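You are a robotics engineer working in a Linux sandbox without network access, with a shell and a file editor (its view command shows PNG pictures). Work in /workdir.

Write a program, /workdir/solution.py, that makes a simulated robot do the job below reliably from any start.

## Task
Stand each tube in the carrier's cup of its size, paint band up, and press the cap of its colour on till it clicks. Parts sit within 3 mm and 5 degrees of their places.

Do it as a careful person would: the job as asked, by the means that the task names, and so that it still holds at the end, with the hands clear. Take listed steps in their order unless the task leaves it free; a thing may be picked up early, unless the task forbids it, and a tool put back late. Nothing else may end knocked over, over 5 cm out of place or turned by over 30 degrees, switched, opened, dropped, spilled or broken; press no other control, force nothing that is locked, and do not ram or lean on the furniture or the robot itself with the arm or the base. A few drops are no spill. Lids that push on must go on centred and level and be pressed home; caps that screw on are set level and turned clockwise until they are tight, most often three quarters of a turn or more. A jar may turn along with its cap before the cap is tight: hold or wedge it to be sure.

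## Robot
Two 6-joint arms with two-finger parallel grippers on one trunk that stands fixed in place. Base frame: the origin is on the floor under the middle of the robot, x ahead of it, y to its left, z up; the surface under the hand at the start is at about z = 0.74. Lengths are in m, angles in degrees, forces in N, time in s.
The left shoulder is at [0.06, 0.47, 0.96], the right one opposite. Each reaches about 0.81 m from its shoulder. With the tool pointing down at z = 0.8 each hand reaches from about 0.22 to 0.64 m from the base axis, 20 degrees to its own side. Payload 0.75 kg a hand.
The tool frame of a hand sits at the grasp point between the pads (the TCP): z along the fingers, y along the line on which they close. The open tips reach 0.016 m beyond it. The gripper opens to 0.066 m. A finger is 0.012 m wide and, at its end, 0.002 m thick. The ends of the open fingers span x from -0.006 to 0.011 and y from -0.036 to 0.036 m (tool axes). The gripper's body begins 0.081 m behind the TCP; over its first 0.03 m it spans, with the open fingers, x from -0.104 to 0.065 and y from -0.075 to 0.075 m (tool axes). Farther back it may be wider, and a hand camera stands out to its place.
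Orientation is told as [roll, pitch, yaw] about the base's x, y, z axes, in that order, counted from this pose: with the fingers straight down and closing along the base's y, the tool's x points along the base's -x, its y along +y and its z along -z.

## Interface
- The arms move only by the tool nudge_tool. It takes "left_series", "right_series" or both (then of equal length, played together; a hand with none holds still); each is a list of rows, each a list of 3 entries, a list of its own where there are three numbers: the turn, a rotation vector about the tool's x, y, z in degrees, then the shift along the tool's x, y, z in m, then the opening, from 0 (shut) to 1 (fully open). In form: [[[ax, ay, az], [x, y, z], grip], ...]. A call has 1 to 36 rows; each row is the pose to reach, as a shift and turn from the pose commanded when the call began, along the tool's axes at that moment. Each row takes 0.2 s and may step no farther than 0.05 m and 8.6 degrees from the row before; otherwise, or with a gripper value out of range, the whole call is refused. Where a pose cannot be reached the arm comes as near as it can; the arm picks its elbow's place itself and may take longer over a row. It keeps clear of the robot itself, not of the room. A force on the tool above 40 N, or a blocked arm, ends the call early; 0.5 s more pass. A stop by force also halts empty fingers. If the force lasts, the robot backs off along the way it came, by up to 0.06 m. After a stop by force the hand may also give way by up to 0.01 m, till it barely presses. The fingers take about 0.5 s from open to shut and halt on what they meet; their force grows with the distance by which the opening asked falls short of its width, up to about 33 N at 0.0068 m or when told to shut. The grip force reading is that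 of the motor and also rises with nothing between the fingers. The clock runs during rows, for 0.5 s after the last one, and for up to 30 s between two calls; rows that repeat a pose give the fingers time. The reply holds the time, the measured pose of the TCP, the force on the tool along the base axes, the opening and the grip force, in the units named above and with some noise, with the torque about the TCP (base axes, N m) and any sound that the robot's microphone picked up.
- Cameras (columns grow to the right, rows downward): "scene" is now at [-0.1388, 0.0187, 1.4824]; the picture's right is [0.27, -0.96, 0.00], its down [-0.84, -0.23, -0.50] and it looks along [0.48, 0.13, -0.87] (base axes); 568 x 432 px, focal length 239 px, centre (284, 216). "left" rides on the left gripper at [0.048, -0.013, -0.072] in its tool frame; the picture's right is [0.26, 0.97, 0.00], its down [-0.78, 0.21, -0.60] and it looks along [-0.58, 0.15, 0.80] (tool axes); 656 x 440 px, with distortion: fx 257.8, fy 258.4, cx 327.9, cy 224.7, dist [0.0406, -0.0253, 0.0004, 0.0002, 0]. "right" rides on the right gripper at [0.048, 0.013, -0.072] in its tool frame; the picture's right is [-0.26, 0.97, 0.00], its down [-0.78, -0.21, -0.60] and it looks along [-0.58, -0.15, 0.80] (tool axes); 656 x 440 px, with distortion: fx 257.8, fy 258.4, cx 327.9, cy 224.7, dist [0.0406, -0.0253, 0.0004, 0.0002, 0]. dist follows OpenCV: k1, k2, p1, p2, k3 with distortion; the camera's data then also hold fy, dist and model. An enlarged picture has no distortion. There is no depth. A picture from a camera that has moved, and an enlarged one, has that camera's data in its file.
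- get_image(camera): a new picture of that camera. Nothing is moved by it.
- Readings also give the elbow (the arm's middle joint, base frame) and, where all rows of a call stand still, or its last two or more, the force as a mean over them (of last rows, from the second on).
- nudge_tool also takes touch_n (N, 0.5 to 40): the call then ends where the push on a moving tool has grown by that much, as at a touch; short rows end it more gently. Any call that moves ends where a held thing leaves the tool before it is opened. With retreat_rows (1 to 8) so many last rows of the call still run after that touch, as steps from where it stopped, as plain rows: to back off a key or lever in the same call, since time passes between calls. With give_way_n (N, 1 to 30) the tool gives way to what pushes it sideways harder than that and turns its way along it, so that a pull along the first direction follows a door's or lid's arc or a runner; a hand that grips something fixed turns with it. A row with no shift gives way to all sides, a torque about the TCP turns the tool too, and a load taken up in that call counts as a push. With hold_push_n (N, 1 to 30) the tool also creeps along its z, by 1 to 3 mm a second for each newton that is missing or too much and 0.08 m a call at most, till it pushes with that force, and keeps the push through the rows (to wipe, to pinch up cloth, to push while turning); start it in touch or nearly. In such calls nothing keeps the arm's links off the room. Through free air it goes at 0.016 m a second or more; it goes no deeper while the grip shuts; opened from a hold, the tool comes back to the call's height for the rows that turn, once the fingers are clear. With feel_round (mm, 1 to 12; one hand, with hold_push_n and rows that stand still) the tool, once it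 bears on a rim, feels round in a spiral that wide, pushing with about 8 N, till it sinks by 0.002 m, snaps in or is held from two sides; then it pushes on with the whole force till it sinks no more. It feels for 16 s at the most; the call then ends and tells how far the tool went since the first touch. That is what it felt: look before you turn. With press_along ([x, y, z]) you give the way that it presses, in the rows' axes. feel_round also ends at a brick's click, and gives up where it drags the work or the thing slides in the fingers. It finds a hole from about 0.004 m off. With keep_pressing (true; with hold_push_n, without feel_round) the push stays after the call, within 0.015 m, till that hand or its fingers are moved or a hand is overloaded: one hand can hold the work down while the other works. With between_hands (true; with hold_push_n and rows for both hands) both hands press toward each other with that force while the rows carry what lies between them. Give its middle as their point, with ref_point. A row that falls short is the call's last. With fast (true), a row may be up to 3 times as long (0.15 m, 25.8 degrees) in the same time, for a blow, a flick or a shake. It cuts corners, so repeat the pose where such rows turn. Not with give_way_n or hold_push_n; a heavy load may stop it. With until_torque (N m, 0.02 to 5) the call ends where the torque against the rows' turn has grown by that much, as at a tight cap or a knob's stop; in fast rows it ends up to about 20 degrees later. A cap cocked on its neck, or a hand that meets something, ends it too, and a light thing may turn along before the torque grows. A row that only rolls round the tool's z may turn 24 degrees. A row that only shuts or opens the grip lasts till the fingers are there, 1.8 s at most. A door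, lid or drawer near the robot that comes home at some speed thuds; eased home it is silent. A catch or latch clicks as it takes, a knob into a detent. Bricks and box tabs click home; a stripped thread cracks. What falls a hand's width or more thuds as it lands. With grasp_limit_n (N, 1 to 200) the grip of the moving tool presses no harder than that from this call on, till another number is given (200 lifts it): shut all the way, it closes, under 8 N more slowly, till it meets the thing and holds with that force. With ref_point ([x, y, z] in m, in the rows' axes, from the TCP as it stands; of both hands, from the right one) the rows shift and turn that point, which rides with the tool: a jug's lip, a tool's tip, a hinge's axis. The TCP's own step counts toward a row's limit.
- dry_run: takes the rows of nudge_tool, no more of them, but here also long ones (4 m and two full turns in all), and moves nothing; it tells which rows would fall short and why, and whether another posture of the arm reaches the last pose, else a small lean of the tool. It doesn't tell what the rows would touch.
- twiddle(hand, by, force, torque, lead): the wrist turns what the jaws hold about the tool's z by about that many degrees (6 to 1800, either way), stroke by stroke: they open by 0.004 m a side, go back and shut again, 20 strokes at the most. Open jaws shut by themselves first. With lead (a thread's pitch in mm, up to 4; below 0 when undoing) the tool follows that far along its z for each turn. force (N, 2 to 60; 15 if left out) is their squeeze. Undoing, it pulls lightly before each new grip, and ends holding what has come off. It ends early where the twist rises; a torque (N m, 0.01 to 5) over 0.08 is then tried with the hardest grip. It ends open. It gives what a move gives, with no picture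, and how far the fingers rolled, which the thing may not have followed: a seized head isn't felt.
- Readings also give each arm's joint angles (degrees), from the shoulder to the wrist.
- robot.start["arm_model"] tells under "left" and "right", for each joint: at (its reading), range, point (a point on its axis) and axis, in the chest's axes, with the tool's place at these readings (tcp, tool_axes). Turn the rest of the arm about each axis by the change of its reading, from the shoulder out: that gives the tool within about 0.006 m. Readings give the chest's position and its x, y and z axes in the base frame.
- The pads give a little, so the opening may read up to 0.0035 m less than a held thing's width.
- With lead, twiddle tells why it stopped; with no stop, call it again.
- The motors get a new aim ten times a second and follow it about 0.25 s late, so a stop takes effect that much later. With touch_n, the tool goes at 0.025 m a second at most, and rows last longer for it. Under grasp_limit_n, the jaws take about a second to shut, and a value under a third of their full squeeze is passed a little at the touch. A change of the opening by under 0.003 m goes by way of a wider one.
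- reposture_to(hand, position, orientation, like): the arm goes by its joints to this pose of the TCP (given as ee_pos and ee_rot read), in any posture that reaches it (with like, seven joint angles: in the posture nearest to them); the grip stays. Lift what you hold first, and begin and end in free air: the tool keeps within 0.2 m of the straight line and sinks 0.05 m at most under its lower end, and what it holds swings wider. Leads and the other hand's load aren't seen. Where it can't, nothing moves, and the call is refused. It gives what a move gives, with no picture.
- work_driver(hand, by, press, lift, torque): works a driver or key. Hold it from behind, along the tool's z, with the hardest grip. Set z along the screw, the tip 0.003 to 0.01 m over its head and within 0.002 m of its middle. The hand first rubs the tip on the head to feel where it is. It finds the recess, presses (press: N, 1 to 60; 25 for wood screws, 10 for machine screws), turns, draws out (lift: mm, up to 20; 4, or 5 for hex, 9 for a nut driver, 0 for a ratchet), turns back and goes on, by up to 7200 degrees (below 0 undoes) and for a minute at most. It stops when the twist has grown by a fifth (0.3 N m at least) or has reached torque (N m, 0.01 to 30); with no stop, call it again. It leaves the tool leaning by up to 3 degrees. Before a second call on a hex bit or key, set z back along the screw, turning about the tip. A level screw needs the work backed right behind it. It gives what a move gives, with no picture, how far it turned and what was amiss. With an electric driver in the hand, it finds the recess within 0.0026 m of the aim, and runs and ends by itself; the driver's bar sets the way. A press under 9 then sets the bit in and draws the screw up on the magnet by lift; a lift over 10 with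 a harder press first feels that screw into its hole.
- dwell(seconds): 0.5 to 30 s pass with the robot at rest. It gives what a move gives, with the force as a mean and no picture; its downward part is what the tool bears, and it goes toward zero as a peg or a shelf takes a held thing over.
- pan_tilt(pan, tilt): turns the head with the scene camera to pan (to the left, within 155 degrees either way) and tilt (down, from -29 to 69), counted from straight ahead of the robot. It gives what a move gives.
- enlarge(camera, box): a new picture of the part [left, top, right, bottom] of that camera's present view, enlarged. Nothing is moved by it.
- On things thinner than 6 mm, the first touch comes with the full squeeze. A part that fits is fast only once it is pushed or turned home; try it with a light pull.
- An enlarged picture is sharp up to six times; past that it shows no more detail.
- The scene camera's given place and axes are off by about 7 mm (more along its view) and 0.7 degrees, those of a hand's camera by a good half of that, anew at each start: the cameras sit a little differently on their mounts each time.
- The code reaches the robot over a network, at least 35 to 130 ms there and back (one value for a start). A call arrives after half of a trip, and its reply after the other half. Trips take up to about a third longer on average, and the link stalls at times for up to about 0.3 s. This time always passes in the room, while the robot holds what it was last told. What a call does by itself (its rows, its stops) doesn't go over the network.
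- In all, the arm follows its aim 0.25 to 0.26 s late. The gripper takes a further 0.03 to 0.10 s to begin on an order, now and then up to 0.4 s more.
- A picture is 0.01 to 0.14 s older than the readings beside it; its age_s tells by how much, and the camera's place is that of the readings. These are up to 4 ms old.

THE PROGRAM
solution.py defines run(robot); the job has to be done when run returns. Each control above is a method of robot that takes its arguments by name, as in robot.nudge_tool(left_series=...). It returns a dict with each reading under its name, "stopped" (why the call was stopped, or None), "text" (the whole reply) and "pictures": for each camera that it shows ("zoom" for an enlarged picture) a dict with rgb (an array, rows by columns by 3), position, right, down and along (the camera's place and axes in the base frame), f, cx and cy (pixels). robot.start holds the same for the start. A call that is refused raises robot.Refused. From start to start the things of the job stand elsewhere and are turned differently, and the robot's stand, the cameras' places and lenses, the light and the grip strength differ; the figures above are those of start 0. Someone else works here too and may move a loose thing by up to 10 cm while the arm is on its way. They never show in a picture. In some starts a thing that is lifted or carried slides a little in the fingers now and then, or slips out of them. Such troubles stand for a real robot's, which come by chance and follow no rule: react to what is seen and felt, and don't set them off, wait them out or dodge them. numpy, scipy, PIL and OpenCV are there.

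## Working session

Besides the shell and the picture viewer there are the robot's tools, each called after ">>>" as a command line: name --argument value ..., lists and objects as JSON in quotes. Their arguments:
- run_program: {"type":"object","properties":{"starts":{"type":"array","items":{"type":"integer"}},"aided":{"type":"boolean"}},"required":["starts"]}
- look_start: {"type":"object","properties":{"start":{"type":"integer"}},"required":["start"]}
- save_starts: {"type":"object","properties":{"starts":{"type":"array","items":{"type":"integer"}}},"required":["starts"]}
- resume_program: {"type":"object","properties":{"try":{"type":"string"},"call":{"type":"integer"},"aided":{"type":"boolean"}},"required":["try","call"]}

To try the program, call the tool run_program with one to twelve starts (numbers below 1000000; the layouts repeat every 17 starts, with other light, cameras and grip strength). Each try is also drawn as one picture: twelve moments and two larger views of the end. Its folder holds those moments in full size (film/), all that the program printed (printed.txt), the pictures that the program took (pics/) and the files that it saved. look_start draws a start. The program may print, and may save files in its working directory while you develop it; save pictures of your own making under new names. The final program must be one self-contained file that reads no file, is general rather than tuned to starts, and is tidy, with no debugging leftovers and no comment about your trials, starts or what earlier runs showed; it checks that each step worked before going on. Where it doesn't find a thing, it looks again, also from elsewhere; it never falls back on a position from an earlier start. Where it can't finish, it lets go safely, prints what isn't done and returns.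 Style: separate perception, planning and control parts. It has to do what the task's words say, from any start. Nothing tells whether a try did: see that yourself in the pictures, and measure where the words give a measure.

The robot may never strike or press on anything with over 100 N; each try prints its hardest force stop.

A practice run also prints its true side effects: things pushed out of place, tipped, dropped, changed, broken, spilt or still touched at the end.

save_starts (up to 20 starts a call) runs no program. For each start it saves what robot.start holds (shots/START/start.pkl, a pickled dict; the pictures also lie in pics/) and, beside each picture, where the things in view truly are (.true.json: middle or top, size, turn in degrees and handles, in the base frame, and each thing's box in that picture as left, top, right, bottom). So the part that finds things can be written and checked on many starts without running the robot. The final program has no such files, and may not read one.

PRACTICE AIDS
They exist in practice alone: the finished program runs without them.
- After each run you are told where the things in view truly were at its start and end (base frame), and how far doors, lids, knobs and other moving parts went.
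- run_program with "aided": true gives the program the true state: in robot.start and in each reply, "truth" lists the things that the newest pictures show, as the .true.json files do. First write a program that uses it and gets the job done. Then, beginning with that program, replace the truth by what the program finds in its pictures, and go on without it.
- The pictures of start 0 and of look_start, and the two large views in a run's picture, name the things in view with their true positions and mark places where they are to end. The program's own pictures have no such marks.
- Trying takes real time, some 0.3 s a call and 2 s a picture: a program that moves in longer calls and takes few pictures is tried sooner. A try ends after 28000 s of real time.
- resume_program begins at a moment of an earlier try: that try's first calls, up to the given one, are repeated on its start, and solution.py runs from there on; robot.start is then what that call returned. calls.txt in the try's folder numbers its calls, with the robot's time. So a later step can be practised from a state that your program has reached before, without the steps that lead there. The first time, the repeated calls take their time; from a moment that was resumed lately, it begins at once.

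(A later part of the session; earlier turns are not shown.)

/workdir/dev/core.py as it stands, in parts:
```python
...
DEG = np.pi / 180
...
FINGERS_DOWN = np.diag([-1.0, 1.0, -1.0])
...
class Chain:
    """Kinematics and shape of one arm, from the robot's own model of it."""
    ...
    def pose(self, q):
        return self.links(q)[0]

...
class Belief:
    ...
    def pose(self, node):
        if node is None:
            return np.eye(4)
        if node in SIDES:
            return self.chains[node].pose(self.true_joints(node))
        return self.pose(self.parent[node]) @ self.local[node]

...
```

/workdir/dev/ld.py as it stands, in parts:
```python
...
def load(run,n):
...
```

```bash
cd /workdir/dev; cat src/h_job.py dbg.py build.py sh.sh x1.py an_x1.py an_steps.py
```

```text
# --------------------------------------------------------------------------
# The job
# --------------------------------------------------------------------------

class Job:
    """Takes one part after another home, and takes stock after any setback."""

    HEAD_POSES = ((0, 50), (14, 55), (-14, 45))
    LOOKOUTS = ((0.38, 0.12), (0.62, 0.12), (0.62, 0.4), (0.38, 0.4))
    MOST_STEPS, MOST_FAILURES = 80, 9

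    def __init__(self, robot):
        self.carrier = Carrier()
        self.tubes = [Tube(colour, self.carrier) for colour in TUBE_RADII]
        self.caps = [Cap(tube) for tube in self.tubes]
        self.parts = [self.carrier, *self.tubes, *self.caps]
        self.belief = Belief({side: Chain(side, robot.start) for side in SIDES}, self.parts)
        self.rig = Rig(robot, self.belief)
        self.eyes = Eyes(self.rig, self.belief)
        self.planner = Planner(self.belief, self.carrier)
        self.skills = Skills(self.rig, self.eyes, self.planner)
        self.uncalibrated, self.order, self.failures = list(SIDES), (), Counter()

    # Taking stock

    def outlooks(self):
        """Points one camera after another at the table, and yields its name."""
        for side in SIDES:
            self.skills.park(side)
        for pan, tilt in self.HEAD_POSES:
            self.rig.move("pan_tilt", pan=pan, tilt=tilt)
            self.eyes.take("scene")
            yield "scene"
        for side, (x, y) in itertools.product(SIDES, self.LOOKOUTS):
            if self.skills.overlook(side, np.array([x, y * self.belief.chains[side].sign, TABLE])):
                yield side

    def survey(self):
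        """See or find each part that isn't in a hand, if need be from elsewhere."""
        belief = self.belief
        lost = [part for part in self.parts if belief.parent.get(part) not in SIDES]

        def located(survey, part):
            hangs_on_lost = part in belief.parent and not belief.knows(part)
            return not hangs_on_lost and (survey.confirm(part) or survey.search(part))

        for camera in self.outlooks():
            survey = Survey(self.eyes, camera)
            lost = [part for part in lost if not located(survey, part)]
            if not lost:
                break

    def calibrate(self, side):
        """Learn an arm's errors from seeing the parts in several postures."""
        layout, shoulder = self.belief.layout(), self.belief.chains[side].shoulder
        places = sorted((pose[:3, 3] for pose in layout.values()), key=lambda p: length(p - shoulder))
        target = (np.mean(places[:4], axis=0) + layout[self.carrier][:3, 3]) / 2
        self.skills.park(OTHER[side])
        for posture in self.planner.calibration_postures(side, target):
            self.skills.travel(side, posture)
            self.eyes.look(side, self.parts)

    def note_rack(self):
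        """The tubes start out on two rails, which stay in the way."""
        for tube in filter(self.belief.knows, self.tubes):
            pose = self.belief.pose(tube)
            across = unit(np.cross(pose[:3, 2], UP))
            for along in (-0.04, 0.04):
                centre = carry(pose, along * UP)
                self.belief.fixtures.append(np.r_[centre[:2], TABLE + 0.018, across, 0.04, 0.009])

    def take_stock(self):
        for side in SIDES:
            self.skills.back_off(side)
        self.survey()
        if not self.belief.knows(self.carrier):
            raise Setback("the carrier isn't to be found")
        while self.uncalibrated:
            self.calibrate(self.uncalibrated[0])
            self.uncalibrated.pop(0)
        if not self.belief.fixtures:
            self.note_rack()
        self.order = self.planner.order([cap for cap in self.caps if not self.done(cap)])

    # Working

    def seated(self, part):
        return self.belief.knows(part) and self.belief.parent[part] is part.mate

    def done(self, part):
        return self.seated(part) and (isinstance(part, Tube) or part in self.skills.clicked)

    def next_part(self):
        """What is in a hand comes first, then each tube and its cap in turn.

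        A part that keeps failing is left for later, and in the end given up.
        """
        for side in SIDES:
            held = self.belief.held_by(side)
            if held and self.failures[held] < 2 * self.MOST_FAILURES:
                return held
        due = [cap if self.done(cap.mate) else cap.mate for cap in self.order]
        due = [part for part in due if not self.done(part) and self.belief.knows(part)
               and self.failures[part] < self.MOST_FAILURES]
        return min(due, key=lambda part: self.failures[part] // 3, default=None)

    def fetch(self, part):
        stance = self.planner.best_picking(part, self.belief.layout())
        if stance.cost == np.inf:
            self.skills.inspect(part)
            stance = self.planner.best_picking(part, self.belief.layout())
        self.skills.pick(part, possible(stance, "take the %s to its place" % part.name))

    def deliver(self, side, part):
        """Take a held part home, or pass it on if that is the easier way."""
        planner, skills = self.planner, self.skills
        layout, grip = self.belief.layout(), self.belief.local[part]
        direct = planner.placing(side, part, grip, layout)
        detour = planner.passing_on(part, layout)(side, grip) if direct.cost > planner.EASY else direct
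        if detour.cost < direct.cost and detour.side != side:
            skills.hand_over(side, part, detour.grip)
        elif detour.cost < direct.cost:
            skills.set_down(part, detour)
        else:
            fit = skills.stand if isinstance(part, Tube) else skills.press_on
            fit(part, possible(direct, "place the %s as it is held" % part.name))

    def put_away(self, side, part):
        stance = self.planner.resting(side, part)
        self.skills.set_down(part, possible(stance, "put the %s down" % part.name))

    def advance(self, part):
        """Take a part one step nearer to its home."""
        parent = self.belief.parent[part]
        if parent is None:
            self.fetch(part)
        elif parent not in SIDES:
            stance = self.planner.pushing(part, self.belief.layout())
            self.skills.push_home(part, possible(stance, "press on the %s" % part.name))
        elif self.failures[part] < self.MOST_FAILURES and (
                isinstance(part, Tube) or self.done(part.mate)):
            self.deliver(parent, part)
        else:
            self.put_away(parent, part)

    def work(self):
        """Go on until, after a fresh look, nothing is left that can be done."""
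        unsure = True
        for _ in range(self.MOST_STEPS):
            part = None
            try:
                if unsure:
                    self.take_stock()
                part = self.next_part()
                if part is None and unsure:
                    return
                unsure = part is None
                if part:
                    self.advance(part)
            except Setback as setback:
                self.note(part, setback)
                unsure = True
                if self.failures[None] > self.MOST_FAILURES:
                    return

    def note(self, part, setback):
        print("Setback:", setback)
        self.failures[part] += 1
        for side in SIDES:
            self.planner.avoid(side)

    def finish(self):
        """Empty and clear the hands, and tell what is left undone."""
        for side in SIDES:
            try:
                self.skills.back_off(side)
                if self.belief.held_by(side):
                    self.put_away(side, self.belief.held_by(side))
                self.skills.park(side)
            except Setback as setback:
                print("The %s hand isn't clear: %s" % (side, setback))
        undone = [part.name for part in self.tubes + self.caps if not self.done(part)]
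        print("Not done: " + ", ".join(undone) if undone else "All tubes stand and all caps clicked.")


def run(robot):
    job = Job(robot)
    job.work()
    job.finish()


# ======================= practice-only instrumentation =======================
import pickle, time, traceback, copy, os
np.set_printoptions(precision=2, suppress=True, linewidth=200)
OUT = None
DBG = dict(n=0, real=0, truth={}, looks=[], calls=[], job=None, pics=0)
def say(*a): print(*a, file=OUT, flush=True)
def truth_pose(part):
    t = DBG['truth'].get(part.name)
    if t is None: return None
    c = np.array(t['centre'], float)
    if isinstance(part, Carrier):
        R = rotation(0, 0, t['yaw'] * DEG)
        return pose_of(np.r_[c[:2], TABLE] + R @ (0, 0.006, 0), R)
    return pose_of(c)
def note_truth(reply):
    for t in reply.get('truth', []) or []:
        n = t['name']
        if n == 'tube carrier': n = 'carrier'
        elif n.endswith('banded tube'): n = n.split()[0] + ' tube'
        elif n == 'end cap':
            n = {26: 'yellow', 31: 'red', 36: 'blue', 41: 'green'}.get(int(round(t['size'][0] * 1000)), '?') + ' cap'
        else: continue
        old = DBG['truth'].get(n)
        job = DBG['job']
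        if old and job and length(np.array(old['centre']) - t['centre']) > 0.012:
            part = [p for p in job.parts if p.name == n]
            if part and job.belief.parent.get(part[0]) not in SIDES: say('   ## MOVED', DBG['n'], n, old['centre'], '->', t['centre'], t['yaw'], t['tilt'])
        DBG['truth'][n] = t
def err(belief, part):
    T = truth_pose(part)
    if T is None or not belief.knows(part): return ''
    return 'err %s tilt %s/%.1f' % ((belief.pose(part)[:3, 3] - T[:3, 3]) * 1000, DBG['truth'][part.name]['tilt'], lean_of(belief.pose(part)) / DEG)
def wrap(cls, name, before=None, after=None):
    f = getattr(cls, name)
    def g(self, *a, **k):
        if before: before(self, *a, **k)
        r = f(self, *a, **k)
        if after: after(self, r, *a, **k)
        return r
    setattr(cls, name, g)
def _call(self, r, name, **k):
    DBG['n'] += 1; DBG['real'] += 1
    note_truth(r)
    DBG['force'] = {s: r[s + '_contact_force'] for s in SIDES if s + '_contact_force' in r} or DBG.get('force')
    DBG['calls'].append(dict(n=DBG['n'], name=name, kw=k, r={a: b for a, b in r.items() if a not in ('pictures', 'text')}))
    if r.get('stopped'): say('   ## STOP', DBG['n'], name, r['stopped'])
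    if r.get('heard'): say('   ## heard', DBG['n'], r['heard'])
wrap(Rig, 'call', after=_call)
def _admit(self, view, camera, picture):
    view.n = DBG['n']; view.meta = {a: b for a, b in picture.items() if a != 'rgb'}
wrap(Eyes, 'admit', after=_admit)
def _sight_before(self, view, part, leeway=None):
    DBG['snap'] = pickle.dumps(self.belief.__dict__) if False else None
def overlay(eyes, view, part, s):
    if not hasattr(view, 'canvas'): view.canvas = np.ascontiguousarray(view.rgb[:, :, ::-1].astype(np.uint8))
    fit = OutlineFit(view, part, eyes.hider(view, part)); tr = fit.trace(s.pose)
    if not tr.count: return
    off, found = fit.find_edges(tr, 1.5 * max(1.0, np.median(tr.scale) / 4000))
    for p, o, f, sc in zip(tr.pixels, off, found, tr.scale):
        cv2.circle(view.canvas, tuple(int(v) for v in p * 16), 14, (0, 255, 0) if f and abs(o) < 1.7 * np.hypot(.45, .00015 * sc) else (255, 0, 255), -1, cv2.LINE_AA, 4)
    os.makedirs('ov', exist_ok=True); cv2.imwrite('ov/%03d_%s.jpg' % (view.n, view.node[1]), view.canvas, [1, 92])
    return tr.count
def _sight(self, s, view, part, leeway=None):
    DBG['last'] = (view, part, s, leeway is not None)
    if DBG.get('infind') and s is not None and not self.convincing(s):
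        say('      poor', view.n, view.node[1], part.name, 'seen %.2f share %.2f surprise %.1f' % (s.seen, s.share, s.surprise))
wrap(Eyes, 'sight', after=_sight)
def _find_before(self, view, part):
    DBG['infind'] = True
    b = self.belief
    DBG['looks'].append(dict(n=view.n, camera=view.node[1], meta=view.meta, part=part.name, joints=copy.deepcopy(b.joints), openings=dict(b.openings),
        errors=copy.deepcopy(b.errors), expect=b.expect(part, view.node), cam=b.pose(view.node), layout={p.name: T for p, T in b.layout().items()},
        parents={p.name: getattr(b.parent[p], 'name', b.parent[p]) for p in b.layout()}, truth=copy.deepcopy(DBG['truth'])))
    DBG['prev'] = b.expect(part, view.node)[0]
def _find(self, r, view, part):
    DBG['infind'] = False
    _, _, s, wide = DBG['last']; DBG['looks'][-1].update(result=r, sighting=None if s is None else tuple(s))
    if s is None: return
    cnt = overlay(self, view, part, s)
    d = (self.belief.pose(view.node)[:3, :3] @ (s.pose[:3, 3] - DBG['prev'][:3, 3])) * 1000
    say('    ', view.n, view.node[1], part.name, r + (' WIDE' if wide else ''), 'n', cnt, 'share %.2f sur %.1f' % (s.share, s.surprise), 'innov', d, err(self.belief, part))
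wrap(Eyes, 'find', _find_before, _find)
def _search(self, r, part):
    say('   search', part.name, r, self.belief.pose(part)[:3, 3] * 1000 if r else '', err(self.belief, part))
    if r: self.confirm(part)
wrap(Survey, 'search', after=_search)
def _init(self, r, robot):
    DBG.update(n=0, real=0, truth={}, looks=[], calls=[], setbacks=0)
    DBG['job'] = self; DBG['start'] = robot.start; note_truth(robot.start)
wrap(Job, '__init__', after=_init)
def arm_report(b):
    for s in SIDES:
        sd = np.sqrt(np.diag(b.covariance))
        say('  ', s, 'off', b.errors[s][0] / DEG, 'sd', sd[b.block[s]][:6] / DEG, 'flex', b.errors[s][1] / DEG)
        if s in b.mounts:
            say('      mount', to_twist(inverse(b.mounts[s]) @ b.local['camera', s]) * np.r_[[1000] * 3, [1 / DEG] * 3], 'sd', sd[b.block['camera', s]] * np.r_[[1000] * 3, [1 / DEG] * 3])
def short(x):
    return getattr(x, 'name', None) or (x if isinstance(x, (str, int, float, Exception)) else '')
for _cls in (Job, Skills):
  for _name in [n for n, f in vars(_cls).items() if callable(f) and not isinstance(f, staticmethod) and not n.startswith('_') and n not in QUIET]:
    def _b(self, *a, _name=_name, **k):
        say('%d [%.0fs cpu %.0f] %s' % (DBG['n'], time.time() - DBG['t0'], time.process_time(), _name), *[short(x) for x in a])
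    wrap(_cls, _name, before=_b)
def _observed(self, r, side, parts, helpers=(), focus=None):
    if len(parts) == 2 and self.belief.parent.get(parts[1]) == side:
        part = parts[1]; b = self.belief
        end = carry(b.pose(part), -part.half * UP) - self.mouth(part)
        sd = np.sqrt(np.diag(b.expect(part, parts[0])[1]))[:3] * 1000
        say('   => offset', end * 1000, 'sd', sd, 'lean %.1f' % (lean_of(b.pose(part)) / DEG), 'local', b.local[part][:3, 3] * 1000, 'slant %.1f' % (np.arccos(-b.local[part][2, 2]) / DEG), 'F', DBG['force'][side], 'w %.1f' % (self.arms[side].width * 1000))
wrap(Eyes, 'observe', after=lambda self, r, *a, **k: _observed(DBG['job'].skills, r, *a, **k))
def _brought(self, r, side, tool):
    now = self.belief.pose(side)
    say('      step', DBG['n'], 'miss', (now[:3, 3] - tool[:3, 3]) * 1000, 'turn', tool[:3, :3] @ to_twist(inverse(tool) @ now)[3:] / DEG, 'F', DBG['force'][side])
wrap(Skills, 'bring', after=_brought)
wrap(Job, 'calibrate', after=lambda self, r, side: arm_report(self.belief))
def node_name(n): return getattr(n, 'name', n)
def dump_state(job, *a):
    b = job.belief; os.makedirs('st', exist_ok=True)
    S = dict(start={k: (v if k != 'pictures' else {c: {a: b for a, b in p.items() if a != 'rgb'} for c, p in v.items()}) for k, v in DBG['start'].items()},
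        belief={k: getattr(b, k) for k in ('joints', 'openings', 'errors', 'mounts', 'fixtures', 'covariance')},
        parent={node_name(k): node_name(v) for k, v in b.parent.items()}, local={node_name(k): v for k, v in b.local.items()},
        arms={s: {k: getattr(a, k) for k in ('q', 'aim', 'width', 'trims', 'opening')} for s, a in job.rig.arms.items()},
        order=[c.colour for c in job.order], truth=DBG['truth'], n=DBG['n'], real=DBG['real'], clicked=[p.name for p in job.skills.clicked])
    DBG['dumped'] = True
    pickle.dump(S, open('st/%04d.pkl' % DBG['real'], 'wb'))
wrap(Job, 'advance', before=dump_state); wrap(Job, 'take_stock', before=dump_state)
def _note(self, r, part, setback):
    DBG['setbacks'] = DBG.get('setbacks', 0) + 1
    if DBG['setbacks'] > DBG.get('limit', 7): raise SystemExit('too many setbacks (practice limit)')
wrap(Job, 'note', after=_note)
EXTRA
_run = run
def run(robot):
    global OUT
    DBG['t0'] = time.time(); OUT = open('out.txt', 'w')
    try:
        _run(robot)
    except BaseException:
        say(traceback.format_exc()); raise
    finally:
        say('end', DBG['n'], 'calls', round(time.time() - DBG['t0']), 's')
        if DBG['job']: arm_report(DBG['job'].belief)
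        pickle.dump(dict(looks=DBG['looks'], calls=DBG['calls']), open('log.pkl', 'wb'))
import sys,glob,py_compile
src=''.join(open(f).read() for f in sorted(glob.glob('/workdir/dev/src/*.py')))
open('/workdir/dev/core.py','w').write(src)
if 'clean' not in sys.argv:
    d=open('/workdir/dev/dbg.py').read().replace('EXTRA',open('/workdir/dev/dbg2.py').read())
    src+="\nQUIET=('travel','park','home','steer','posture_for','bring','allow_slide','observe','holds','check_hold','shift','over_mouth','offset','mouth','done','seated','next_part','look_at_load','approach','outlooks')\n"+d
    for f in sys.argv[1:]: src+=open(f).read()
open('/workdir/solution.py','w').write(src)
py_compile.compile('/workdir/solution.py',doraise=True)
#!/bin/bash
# summary of a run's trace
grep -vE "^     [0-9]+ (left|right|scene) .* found n|  step |=> offset|\] (grasp|mate|take_places|back_off|let_go|advance|deliver|fetch|survey|press|pick|enter) |carrier seen 0.[01]|carrier hidden|mount \[| off \[" /workdir/runs/$1/out.txt | cut -c1-${2:-150}

def run(robot):
    global OUT
    DBG['t0'] = time.time(); OUT = open('out.txt', 'w')
    job = Job(robot); rig = job.rig; b = job.belief
    for s in SIDES: job.skills.park(s)
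    arm = rig.arms['left']; ch = arm.chain; rnd = np.random.default_rng(1); rec = []
    def by_nudge(aim, rows=3, hold=2):
        back = inverse(ch.pose(arm.aim))
        tw = [to_twist(back @ ch.pose(q)) for q in np.linspace(arm.aim, aim, rows + 1)[1:]]
        arm.nudge(tw + [tw[-1]] * hold); arm.aim = aim
    for base in (np.array([27, 50, 40, -3, 60, 5.]), np.array([35, 25, 85, 30, 45, -20.])):
        base = base * DEG
        job.skills.travel('left', base)
        for method in ('rep', 'nudge'):
            for k in range(10):
                goal = base + rnd.normal(size=6) * 0.6 * DEG
                way = np.array([1, 1, 1, 1, -1, 1])
                arm.send(goal - way * np.array([2, 4, 3.5, 2, 3, 2]) * DEG)
                for j, back in enumerate((0.8, 0.4, 0)):
                    aim = goal - way * back * DEG
                    (arm.send if method == 'rep' else by_nudge)(aim)
                    q0 = arm.q.copy()
                    if j == 2: rig.come_to_rest()
                    rec.append((base, method, j, aim, q0, arm.q.copy()))
    pickle.dump(rec, open('rec.pkl', 'wb'))
import pickle,sys,glob
from core import *
np.set_printoptions(precision=2, suppress=True, linewidth=220, sign=' ', floatmode='fixed')
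run=sorted(glob.glob('/workdir/runs/*'))[-1]
rec=pickle.load(open(run+'/rec.pkl','rb')); st=pickle.load(open('/workdir/shots/10/start.pkl','rb')); ch=Chain('left',st)
import itertools
for key,g in itertools.groupby(rec,key=lambda r:(tuple(r[0]),r[1])):
    g=list(g); print(np.array(key[0])/DEG,key[1]); Rz=rotation(0,0,key[0][0])
    for j in (0,1,2,3):
        h=[r for r in g if r[2]==min(j,2)]; i=5 if j==3 else 4
        d=np.array([(r[i]-r[3])/DEG for r in h]); t=np.array([Rz@(ch.pose(r[i])[:3,3]-ch.pose(r[3])[:3,3])*1000 for r in h])
        print('  ',j,'mean',d.mean(0),'sd',d.std(0),'tip',t.mean(0),'sd',t.std(0))
import pickle,sys
from core import *
np.set_printoptions(precision=2, suppress=True, linewidth=220)
L=pickle.load(open(sys.argv[1]+'/log.pkl','rb')); a,b=int(sys.argv[2]),int(sys.argv[3])
prev={}; pa={}
for c in L['calls']:
    r=c['r']
    if 'left_joint angles' not in r: continue
    for s in SIDES:
        q=np.delete(r[s+'_joint angles'],2)
        if a<=c['n']<=b and c['name']=='reposture_to' and c['kw']['hand']==s:
            aim=np.delete(c['kw']['like'],2)
            print(c['n'],s[0],'daim',aim-pa.get(s,aim),'dq',q-prev[s],'q-aim',q-aim)
        elif a<=c['n']<=b and c['name'] in('dwell',) and np.abs(q-prev[s]).max()>0.05: print(c['n'],s[0],'   creep',q-prev[s])
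        if c['name']=='reposture_to' and c['kw']['hand']==s: pa[s]=np.delete(c['kw']['like'],2)
        prev[s]=q
```

```bash
cd /workdir/dev; ls ../runs | tail -5; python3 an_x1.py; cat > an_x2.py <<'E'
import pickle,sys,glob
from core import *
np.set_printoptions(precision=2, suppress=True, linewidth=220, sign=' ', floatmode='fixed')
run=sorted(glob.glob('/workdir/runs/020*'))[-1]
rec=pickle.load(open(run+'/rec.pkl','rb'))
for i in range(0,len(rec),3):
    r=rec[i:i+3]
    if r[0][1]!='rep': continue
    print((r[0][4]-r[0][3])/DEG,(r[1][4]-r[0][4])/DEG,(r[2][4]-r[1][4])/DEG)
E
python3 an_x2.py
```

```text
018_start25
018_start26
019_start27
019_start28
020_start27
[27.00 50.00 40.00 -3.00 60.00  5.00] rep
   0 mean [-0.20  0.68 -0.04 -0.21  0.52 -0.34] sd [ 0.03  0.13  0.24  0.12  0.17  0.13] tip [-1.68  3.00 -8.47] sd [ 0.24  0.32  0.42]
   1 mean [-0.30  0.63  0.34 -0.19  0.24 -0.31] sd [ 0.04  0.20  0.19  0.13  0.25  0.11] tip [ -2.05   4.11 -10.08] sd [ 0.46  0.29  1.98]
   2 mean [-0.27  0.64  0.35 -0.18  0.23 -0.22] sd [ 0.05  0.14  0.22  0.12  0.29  0.14] tip [ -2.16   3.68 -10.32] sd [ 0.59  0.32  1.47]
   3 mean [-0.25  0.70  0.40 -0.10  0.19 -0.21] sd [ 0.04  0.16  0.25  0.13  0.29  0.11] tip [ -2.18   3.24 -11.19] sd [ 0.48  0.55  1.42]
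[27.00 50.00 40.00 -3.00 60.00  5.00] nudge
   0 mean [-0.26  0.76  0.31 -0.11  0.26 -0.39] sd [ 0.08  0.44  0.88  0.10  0.61  0.18] tip [ -2.05   3.37 -11.45] sd [ 0.99  0.73  1.74]
   1 mean [-0.28  0.68  0.50 -0.21  0.11 -0.17] sd [ 0.06  0.33  0.56  0.14  0.39  0.09] tip [ -2.21   3.86 -11.59] sd [ 0.82  0.45  1.94]
   2 mean [-0.31  0.69  0.54 -0.10  0.24 -0.20] sd [ 0.06  0.24  0.31  0.15  0.30  0.09] tip [ -2.82   3.97 -12.14] sd [ 0.66  0.49  1.90]
   3 mean [-0.30  0.71  0.55 -0.09  0.21 -0.18] sd [ 0.06  0.24  0.32  0.15  0.32  0.09] tip [ -2.77   3.77 -12.40] sd [ 0.64  0.45  1.67]
[ 35.00  25.00  85.00  30.00  45.00 -20.00] rep
   0 mean [-0.28  0.47 -0.03 -0.43  0.46 -0.20] sd [ 0.09  0.08  0.15  0.24  0.15  0.23] tip [-1.18  3.12 -5.36] sd [ 0.33  0.45  0.33]
   1 mean [-0.32  0.47  0.16 -0.29  0.22 -0.35] sd [ 0.07  0.08  0.15  0.20  0.18  0.19] tip [-1.28  3.48 -6.17] sd [ 0.33  0.40  0.35]
   2 mean [-0.30  0.45  0.13 -0.41  0.23 -0.20] sd [ 0.04  0.10  0.20  0.17  0.23  0.22] tip [-1.29  3.52 -6.01] sd [ 0.32  0.27  0.45]
   3 mean [-0.28  0.47  0.20 -0.40  0.18 -0.16] sd [ 0.04  0.09  0.15  0.17  0.14  0.21] tip [-1.45  3.34 -6.53] sd [ 0.41  0.21  0.56]
[ 35.00  25.00  85.00  30.00  45.00 -20.00] nudge
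   0 mean [-0.31  0.43  0.26 -0.32  0.19 -0.32] sd [ 0.09  0.13  0.22  0.17  0.17  0.20] tip [-1.61  3.40 -6.49] sd [ 0.90  0.70  1.04]
   1 mean [-0.28  0.52  0.21 -0.35  0.28 -0.24] sd [ 0.03  0.10  0.12  0.16  0.15  0.09] tip [-1.72  3.08 -7.18] sd [ 0.74  0.46  1.31]
   2 mean [-0.32  0.56  0.13 -0.27  0.29 -0.30] sd [ 0.06  0.09  0.14  0.13  0.15  0.17] tip [-1.38  3.30 -6.91] sd [ 0.43  0.31  1.08]
   3 mean [-0.31  0.57  0.16 -0.27  0.28 -0.29] sd [ 0.06  0.09  0.15  0.13  0.17  0.17] tip [-1.51  3.18 -7.22] sd [ 0.41  0.29  1.02]
[-0.19  0.71 -0.07 -0.28  0.54 -0.24] [ 0.29  0.27  0.74  0.47 -0.74  0.37] [ 0.46  0.35  0.58  0.40 -0.53  0.51]
[-0.17  0.89 -0.49 -0.27  0.87 -0.08] [ 0.28  0.18  1.01  0.41 -0.99  0.34] [ 0.43  0.17  0.96  0.45 -0.83  0.53]
[-0.19  0.59  0.08 -0.26  0.36 -0.30] [ 0.32  0.82  0.44  0.52 -0.10  0.40] [ 0.36  0.03  0.88  0.38 -1.10  0.51]
[-0.22  0.43  0.38 -0.31  0.30 -0.41] [ 0.37  0.33  0.63  0.44 -0.71  0.51] [ 0.38  0.96  0.01  0.43  0.22  0.32]
[-0.21  0.62  0.10 -0.02  0.46 -0.48] [ 0.33  0.29  0.66  0.16 -0.66  0.46] [ 0.44  0.74  0.07  0.45  0.16  0.51]
[-0.26  0.55  0.24 -0.02  0.30 -0.50] [ 0.29  0.81  0.44  0.40 -0.06  0.42] [ 0.48  0.00  0.64  0.20 -1.04  0.60]
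[-0.15  0.76 -0.06 -0.22  0.55 -0.37] [ 0.18  0.25  0.72  0.68 -0.70  0.38] [ 0.57  0.30  0.48  0.05 -0.61  0.68]
[-0.17  0.79 -0.31 -0.39  0.70 -0.25] [ 0.26  0.05  1.41  0.63 -1.30  0.37] [ 0.40  0.62  0.19  0.52  0.21  0.48]
[-0.24  0.68 -0.09 -0.12  0.54 -0.48] [ 0.32  0.35  0.64  0.21 -0.64  0.50] [ 0.53  0.43  0.26  0.39 -0.34  0.72]
[-0.20  0.77 -0.21 -0.26  0.57 -0.24] [ 0.35  0.16  1.12  0.26 -0.90  0.55] [ 0.29  0.53  0.12  0.89 -0.20 -0.01]
[-0.23  0.58 -0.22 -0.65  0.60 -0.02] [ 0.35  0.32  0.61  0.72 -0.64  0.23] [ 0.40  0.46  0.33  0.10 -0.39  0.91]
[-0.15  0.36  0.14 -0.59  0.30  0.09] [ 0.28  0.56  0.29  0.32 -0.31  0.04] [ 0.38  0.42  0.28  0.67 -0.29  0.35]
[-0.39  0.49  0.05 -0.09  0.36 -0.41] [ 0.42  0.34  0.66  0.31 -0.60  0.07] [ 0.49  0.43  0.22  0.21 -0.41  1.14]
[-0.40  0.43  0.09 -0.03  0.32 -0.44] [ 0.48  0.48  0.40  0.05 -0.43  0.86] [ 0.33  0.25  0.73  0.78 -0.76  0.09]
[-0.33  0.57 -0.33 -0.64  0.74 -0.12] [ 0.47  0.17  1.10  0.62 -1.22  0.13] [ 0.42  0.43  0.22  0.34 -0.18  0.77]
[-0.29  0.45  0.10 -0.45  0.31 -0.15] [ 0.30  0.48  0.29  0.90 -0.26  0.07] [ 0.50  0.33  0.54  0.01 -0.61  0.38]
[-0.31  0.58 -0.22 -0.37  0.65 -0.34] [ 0.45  0.13  1.07  0.55 -1.15  0.27] [ 0.36  0.43  0.42  0.34 -0.44  0.52]
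[-0.17  0.39 -0.00 -0.66  0.42  0.09] [ 0.11  0.56  0.48  0.99 -0.51  0.01] [ 0.54  0.40  0.23 -0.13 -0.29  0.45]
[-0.18  0.40 -0.03 -0.65  0.41 -0.07] [ 0.20  0.50  0.56  0.80 -0.64  0.09] [ 0.45  0.53  0.22  0.11  0.02  0.42]
[-0.37  0.44  0.07 -0.17  0.47 -0.64] [ 0.55  0.45  0.51  0.09 -0.63  0.76] [ 0.33  0.23  0.52  0.40 -0.51  0.39]
```

```bash
cd /workdir/dev; cat > an_x3.py <<'E'
import pickle,sys,glob
from core import *
np.set_printoptions(precision=2, suppress=True, linewidth=220, sign=' ', floatmode='fixed')
run=sorted(glob.glob('/workdir/runs/020*'))[-1]
rec=pickle.load(open(run+'/rec.pkl','rb')); st=pickle.load(open('/workdir/shots/10/start.pkl','rb')); ch=Chain('left',st)
def ang(T): return Rotation.from_matrix(T[:3,:3]@FINGERS_DOWN).as_euler('xyz',degrees=True)
for lo in (0,60):
    R=[r for r in rec[lo:lo+30] if r[2]==0]
    m=np.mean([r[4]-r[3] for r in R],axis=0)
    for r in R:
        A=ch.pose(r[3]); B=ch.pose(r[4]-m)
        print(A[:3,3]*1000, ang(A),'|',B[:3,3]*1000, ang(B),'| d',(B-A)[:3,3]*1000, ang(B)-ang(A))
    print()
E
python3 an_x3.py; ls ../runs/020_start27; sed -n 8,14p ../runs/020_start27/calls.txt | cut -c1-300
```

```text
[ 662.81  186.60  940.03] [  2.73 -29.78 -23.80] | [ 662.84  186.65  939.83] [  2.75 -29.76 -23.74] | d [ 0.04  0.05 -0.20] [ 0.02  0.02  0.06]
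[ 665.52  188.81  942.27] [  1.55 -30.38 -22.68] | [ 665.62  188.60  942.28] [  1.48 -30.27 -22.44] | d [ 0.09 -0.21  0.01] [-0.07  0.11  0.25]
[ 667.25  188.91  950.99] [  1.58 -31.30 -23.02] | [ 667.37  188.86  951.50] [  1.60 -31.43 -23.01] | d [ 0.12 -0.05  0.51] [ 0.02 -0.13  0.00]
[ 665.34  192.05  948.36] [  1.79 -30.36 -22.36] | [ 665.12  192.73  948.73] [  1.93 -30.42 -22.49] | d [-0.21  0.68  0.37] [ 0.15 -0.05 -0.13]
[ 673.03  203.54  961.71] [  2.07 -32.09 -21.79] | [ 672.63  203.21  961.40] [  1.93 -32.04 -21.84] | d [-0.39 -0.33 -0.31] [-0.14  0.05 -0.05]
[ 656.31  169.13  956.40] [  0.21 -31.40 -23.54] | [ 656.27  169.28  956.32] [  0.08 -31.46 -23.57] | d [-0.05  0.15 -0.08] [-0.13 -0.06 -0.02]
[ 668.06  187.68  960.10] [  2.01 -32.57 -23.61] | [ 667.76  187.17  959.16] [  2.04 -32.46 -23.71] | d [-0.30 -0.51 -0.94] [ 0.03  0.10 -0.09]
[ 665.16  185.77  954.91] [  2.00 -31.55 -23.73] | [ 665.43  185.88  955.20] [  2.15 -31.54 -23.75] | d [ 0.27  0.11  0.30] [ 0.15  0.01 -0.02]
[ 661.95  184.09  939.69] [  2.72 -29.81 -24.45] | [ 662.08  184.19  939.93] [  2.70 -29.82 -24.53] | d [ 0.13  0.11  0.24] [-0.02 -0.01 -0.08]
[ 662.89  179.60  952.92] [  2.00 -31.80 -24.25] | [ 663.23  179.58  953.02] [  2.00 -31.83 -24.17] | d [ 0.34 -0.02  0.10] [-0.00 -0.04  0.09]

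[ 473.84   90.74  968.99] [-21.07 -30.79 -35.51] | [ 473.90   90.49  968.62] [-20.95 -30.66 -35.61] | d [ 0.07 -0.25 -0.37] [ 0.13  0.13 -0.10]
[ 487.28  105.42  951.57] [-20.54 -29.74 -32.76] | [ 486.47  105.11  951.51] [-20.49 -29.72 -32.66] | d [-0.81 -0.31 -0.06] [ 0.05  0.02  0.10]
[ 482.71  103.06  950.50] [-19.84 -29.82 -34.41] | [ 483.10  103.30  950.29] [-20.08 -29.88 -34.20] | d [ 0.40  0.24 -0.21] [-0.24 -0.06  0.21]
[ 481.39   97.20  963.73] [-21.70 -30.87 -32.94] | [ 481.78   97.51  963.94] [-21.98 -30.98 -32.68] | d [ 0.39  0.31  0.21] [-0.29 -0.11  0.26]
[ 477.47   97.65  955.20] [-20.67 -30.00 -34.58] | [ 478.17   97.93  955.60] [-20.53 -29.92 -34.73] | d [ 0.70  0.28  0.40] [ 0.14  0.08 -0.15]
[ 480.04   96.29  959.08] [-20.64 -30.37 -33.49] | [ 480.08   96.56  958.54] [-20.63 -30.37 -33.39] | d [ 0.04  0.27 -0.54] [ 0.02 -0.00  0.10]
[ 487.23  103.08  958.65] [-20.75 -30.28 -33.33] | [ 487.40  102.84  958.62] [-20.77 -30.24 -33.47] | d [ 0.17 -0.24 -0.02] [-0.02  0.04 -0.14]
[ 476.38  104.53  946.75] [-21.42 -27.88 -33.29] | [ 475.87  104.21  947.11] [-21.31 -27.85 -33.27] | d [-0.51 -0.32  0.35] [ 0.11  0.02  0.02]
[ 482.15  102.99  952.88] [-20.86 -29.61 -33.14] | [ 481.82  102.65  953.28] [-20.68 -29.67 -33.27] | d [-0.33 -0.34  0.40] [ 0.17 -0.05 -0.13]
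[ 486.73  108.94  947.93] [-20.44 -28.76 -32.57] | [ 486.63  109.32  947.78] [-20.50 -28.82 -32.73] | d [-0.10  0.38 -0.16] [-0.06 -0.06 -0.16]

calls.txt
film
film.png
out.txt
pics
printed.txt
rec.pkl
solution.py
8 9.7 s reposture_to
9 10.9 s reposture_to
10 12.1 s reposture_to
11 13.3 s reposture_to
12 14.2 s reposture_to
13 15.0 s reposture_to
14 15.8 s reposture_to
```

```bash
cd /workdir/dev; cat replay.py ld.py off.py ed.py; ls ../runs/019_start27/st; grep -n "resume" -r *.py | head; ./sh.sh 019_start27 | head -80
```

```text
import pickle,glob,json
from core import *
from PIL import Image
np.set_printoptions(precision=2, suppress=True, linewidth=220)
_c=Carrier(); _t=[Tube(c,_c) for c in TUBE_RADII]; PARTS={p.name:p for p in [_c]+_t+[Cap(t) for t in _t]}
def looks(run):
    L=pickle.load(open(run+'/log.pkl','rb'))
    metas={f[:-5]:json.load(open(f)) for f in glob.glob(run+'/pics/*.json') if 'true' not in f}
    for lk in L['looks']:
        m=lk['meta']
        for f,mm in metas.items():
            if all(np.allclose(mm[k],m[k]) for k in ('position','along','f','cx','cy','age_s') if k in m and k in mm):
                lk['file']=f+'.png'; break
    return L['looks']
_v={}
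def view_of(lk):
    if lk['file'] not in _v:
        if len(_v)>20: _v.clear()
        _v[lk['file']]=View(lk['camera'],dict(lk['meta'],rgb=np.array(Image.open(lk['file']).convert('RGB'))))
    return _v[lk['file']]
class Fake:
    def __init__(s,lk,start):
        s.lk=lk; s.chains={d:Chain(d,start) for d in SIDES}
    def pose(s,node): return s.lk['cam']
    def layout(s): return {PARTS[n]:T for n,T in s.lk['layout'].items()}
    def arm_balls(s,side):
        q=s.lk['joints'][side]; e=s.lk['errors'][side]
        return np.vstack(s.chains[side].balls(q+e[0]+e[2]+e[1]*s.chains[side].torques(q,0),s.lk['openings'][side]))
def hider(lk,part,start):
    e=Eyes.__new__(Eyes); e.belief=Fake(lk,start); return e.hider(view_of(lk),part)
def start_of(i): return pickle.load(open(f'/workdir/shots/{i%17}/start.pkl','rb'))
"""load a state dump into a belief and planner"""
import pickle,glob
from core import *
np.set_printoptions(precision=2, suppress=True, linewidth=200)
def load(run,n):
    run='/workdir/runs/'+run
    first=pickle.load(open(sorted(glob.glob(run+'/st/*.pkl'))[0],'rb'))
    S=pickle.load(open(run+'/st/%04d.pkl'%n,'rb')); start=S['start'] or pickle.load(open('/workdir/shots/%d/start.pkl'%(int(run.split('start')[-1])%17),'rb'))
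    carrier=Carrier(); tubes={c:Tube(c,carrier) for c in TUBE_RADII}; caps={c:Cap(tubes[c]) for c in TUBE_RADII}
    parts=[carrier,*tubes.values(),*caps.values()]; N={p.name:p for p in parts}
    b=Belief({s:Chain(s,start) for s in SIDES},parts)
    for k,v in S['belief'].items(): setattr(b,k,v)
    b.parent={N.get(k,k):N.get(v,v) for k,v in S['parent'].items()}
    b.local={N.get(k,k):v for k,v in S['local'].items()}
    pl=Planner(b,carrier); pl.tubes=tubes; pl.caps=caps; return b,pl,S
"""offline helpers: a belief from the truth of a saved start"""
import pickle,json,time
from core import *
np.set_printoptions(precision=2, suppress=True, linewidth=200)
def setup(i):
    start=pickle.load(open(f'/workdir/shots/{i}/start.pkl','rb'))
    things=json.load(open(f'/workdir/shots/{i}/pics/000_scene.true.json'))['things']
    carrier=Carrier(); tubes={c:Tube(c,carrier) for c in TUBE_RADII}; caps={c:Cap(tubes[c]) for c in TUBE_RADII}
    parts=[carrier,*tubes.values(),*caps.values()]
    b=Belief({s:Chain(s,start) for s in SIDES},parts)
    for s in SIDES: b.joints[s]=np.delete(start[s+'_joint angles'],2)*DEG
    for t in things:
        c=np.array(t['centre'],float)
        if t['name']=='tube carrier':
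            R=rotation(0,0,t['yaw']*DEG); b.hang(carrier,None,pose_of(np.r_[c[:2],TABLE]+R@(0,0.006,0),R),spreads(1,1,1,1,1,1))
        elif t['name']=='end cap':
            col={26:'yellow',31:'red',36:'blue',41:'green'}[int(round(t['size'][0]*1000))]
            b.hang(caps[col],None,pose_of(c),spreads(1,1,1,1,1,1))
        elif 'banded' in t['name']:
            col=t['name'].split()[0]
            b.hang(tubes[col],None,lying(c,np.pi if col=='yellow' else 0),spreads(1,1,1,1,1,1))
    pl=Planner(b,carrier); pl.tubes=tubes; pl.caps=caps
    for tube in tubes.values():
        pose=b.pose(tube); across=unit(np.cross(pose[:3,2],UP))
        for along in (-0.04,0.04):
            centre=carry(pose,along*UP); b.fixtures.append(np.r_[centre[:2],TABLE+0.018,across,0.04,0.009])
    for s in SIDES: b.joints[s]=pl.parked(s)
    return b,pl
def sub(p,*pairs):
    p='/workdir/dev/'+p
    s=open(p).read()
    for a,b in pairs:
        assert s.count(a)==1,(p,a,s.count(a))
        s=s.replace(a,b)
    open(p,'w').write(s)
def between(p,a,b,new):
    p='/workdir/dev/'+p
    s=open(p).read(); assert s.count(a)==1,(a,s.count(a)); i=s.index(a); j=s.index(b,i) if b else len(s)
    open(p,'w').write(s[:i]+new+s[j:])
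0000.pkl
0101.pkl
0126.pkl
0178.pkl
0207.pkl
0225.pkl
0250.pkl
0379.pkl
0395.pkl
0454.pkl
0471.pkl
0489.pkl
0509.pkl
0520.pkl
0537.pkl
0557.pkl
0579.pkl
0588.pkl
0603.pkl
0616.pkl
0635.pkl
0 [0s cpu 0] work
0 [0s cpu 0] take_stock
0 [0s cpu 0] survey
   search carrier True [582.53  78.27 740.02] err [-15.5   -7.46   0.02] tilt 0/0.1
   search yellow tube True [380.05 386.85 763.8 ] err [-9.95 -5.15 -2.2 ] tilt 90/90.0
   search red tube True [379.98 258.63 766.83] err [-10.02  -5.37  -3.17] tilt 90/90.2
   search blue tube True [383.52 452.54 769.5 ] err [-6.48 -3.46 -3.5 ] tilt 90/89.7
   search green tube True [381.66 322.76 774.49] err [-8.34 -5.24 -2.51] tilt 90/89.5
   search yellow cap True [ 519.61 -108.58  750.31] err [-17.39  -9.58   0.31] tilt 0/0.0
   search red cap True [ 574.56 -131.24  750.32] err [-19.44  -9.24   0.32] tilt 0/0.0
   search blue cap True [ 279.56 -266.27  750.29] err [-22.44  -5.27   0.29] tilt 0/0.0
   search green cap True [ 403.92 -146.33  750.3 ] err [-20.08  -7.33   0.3 ] tilt 0/0.0
25 [26s cpu 10] calibrate left
      poor 54 left red cap seen 0.34 share 0.36 surprise 0.1
      poor 54 left red cap seen 0.34 share 0.36 surprise 0.1
     54 left red cap missing WIDE n 22 share 0.36 sur 0.1 innov [-0.16 -0.52 -0.11] err [-15.34 -11.81   0.15] tilt 0/0.0
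63 [48s cpu 12] calibrate right
      poor 71 right red tube seen 0.11 share 0.35 surprise 0.9
     71 right red tube hidden n 23 share 0.35 sur 0.9 innov [-0.77 -0.74  0.95] err [-7.33 -4.29  0.23] tilt 90/90.3
101 [72s cpu 13] note_rack
126 [93s cpu 17] stand yellow tube 
145 [110s cpu 17] hover left yellow tube 
207 [166s cpu 28] set_down yellow cap 
250 [201s cpu 29] press_on yellow cap 
264 [213s cpu 30] hover left yellow cap 
284 [228s cpu 30] hover left yellow cap 
304 [245s cpu 31] hover left yellow cap 
334 [274s cpu 32] hover left yellow cap 
356 [298s cpu 32] hover left yellow cap 
      poor 373 right yellow tube seen 0.53 share 0.14 surprise 0.7
     373 right yellow tube found WIDE n 114 share 0.93 sur 1.7 innov [ 1.53 -0.55 -0.37] err [-1.31 -2.69 -0.58] tilt 2/3.9
      poor 377 left yellow tube seen 0.62 share 0.29 surprise 0.7
     377 left yellow tube found WIDE n 116 share 0.85 sur 2.4 innov [-3.48  0.57 -1.97] err [-2.04 -2.76 -2.05] tilt 0/1.9
379 [324s cpu 33] note yellow cap the yellow cap won't go home
379 [324s cpu 33] take_stock
379 [324s cpu 33] survey
395 [344s cpu 36] press_on yellow cap 
      poor 405 right yellow cap seen 0.60 share 0.49 surprise 2.2
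      poor 405 right yellow cap seen 1.00 share 0.48 surprise 3.3
     405 right yellow cap missing WIDE n 58 share 0.48 sur 3.3 innov [  6.26  -8.78 -24.14] err [-2.44 -0.69  2.05] tilt 4/2.2
406 [365s cpu 36] hover left yellow cap 
      poor 411 right yellow cap seen 0.66 share 0.50 surprise 1.5
      poor 411 right yellow cap seen 0.78 share 0.49 surprise 1.8
     411 right yellow cap missing WIDE n 45 share 0.49 sur 1.8 innov [  8.16 -10.5   -3.4 ] err [-1.83 -0.73  2.03] tilt 3/1.1
      poor 419 right yellow cap seen 0.66 share 0.53 surprise 1.6
     419 right yellow cap found WIDE n 41 share 0.56 sur 1.7 innov [  8.   -10.53   2.46] err [  5.45 -11.48   3.95] tilt 3/0.6
      poor 423 left yellow cap seen 0.43 share 0.08 surprise 0.8
     423 left yellow cap found WIDE n 36 share 0.89 sur 1.6 innov [-7.09  9.82 -2.56] err [-1.83 -1.07  1.13] tilt 3/0.4
      poor 424 right yellow cap seen 0.62 share 0.44 surprise 0.4
      poor 424 right yellow cap seen 1.00 share 0.36 surprise 3.5
     424 right yellow cap missing WIDE n 58 share 0.36 sur 3.5 innov [ 15.94 -20.59   7.02] err [-1.84 -1.06  1.13] tilt 3/0.4
      poor 429 right yellow cap seen 0.64 share 0.51 surprise 2.2
      poor 429 right yellow cap seen 1.00 share 0.45 surprise 4.2
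     429 right yellow cap missing WIDE n 58 share 0.45 sur 4.2 innov [ 16.36 -21.58 -20.01] err [-1.36 -0.34  1.46] tilt 4/1.0
430 [392s cpu 37] hover left yellow cap 
      poor 435 right yellow cap seen 0.66 share 0.47 surprise 1.6
     435 right yellow cap found WIDE n 46 share 0.59 sur 1.9 innov [  8.19 -11.05  -6.04] err [  6.46 -12.39  -4.62] tilt 3/1.2
      poor 441 left yellow cap seen 0.66 share 0.45 surprise 2.6
     441 left yellow cap found WIDE n 37 share 0.89 sur 1.9 innov [-8.05 11.36  6.19] err [-1.78 -1.41  0.87] tilt 3/0.5
      poor 442 right yellow cap seen 0.66 share 0.53 surprise 0.5
      poor 442 right yellow cap seen 1.00 share 0.22 surprise 3.8
     442 right yellow cap missing WIDE n 58 share 0.22 sur 3.8 innov [ 18.52 -23.89   0.04] err [-1.79 -1.39  0.87] tilt 3/0.5
      poor 448 right yellow cap seen 0.66 share 0.50 surprise 1.1
     448 right yellow cap found WIDE n 43 share 0.59 sur 1.9 innov [  8.33 -11.09   5.77] err [  6.21 -11.44   7.11] tilt 4/3.3
      poor 453 right yellow cap seen 0.60 share 0.26 surprise 2.7
      poor 453 right yellow cap seen 0.84 share 0.51 surprise 2.8
     453 right yellow cap missing WIDE n 49 share 0.51 sur 2.8 innov [ -1.28   0.8  -22.99] err [  6.63 -12.02   7.  ] tilt 4/2.9
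454 [418s cpu 38] note yellow cap the yellow cap isn't seen where it was
454 [418s cpu 38] take_stock
454 [418s cpu 38] survey
471 [437s cpu 41] press_on yellow cap 
      poor 482 right yellow cap seen 0.62 share 0.31 surprise 3.5
     482 right yellow cap found WIDE n 58 share 0.57 sur 3.3 innov [26.36 -2.5  -8.16] err [36.56 -5.99  2.34] tilt 1/1.0
483 [456s cpu 42] hover left yellow cap 
      poor 487 left yellow cap seen 0.47 share 0.11 surprise 0.2
      poor 487 left yellow cap seen 0.67 share 0.33 surprise 5.1
     487 left yellow cap missing WIDE n 36 share 0.33 sur 5.1 innov [-14.21   4.93  34.92] err [36.02 -5.3   0.58] tilt 2/1.2
      poor 488 right yellow cap seen 1.00 share 0.14 surprise 1.0
      poor 488 right yellow cap seen 0.88 share 0.51 surprise 4.4
     488 right yellow cap missing WIDE n 51 share 0.51 sur 4.4 innov [31.99 -2.13 11.21] err [36.11 -5.33  0.53] tilt 2/1.2
```

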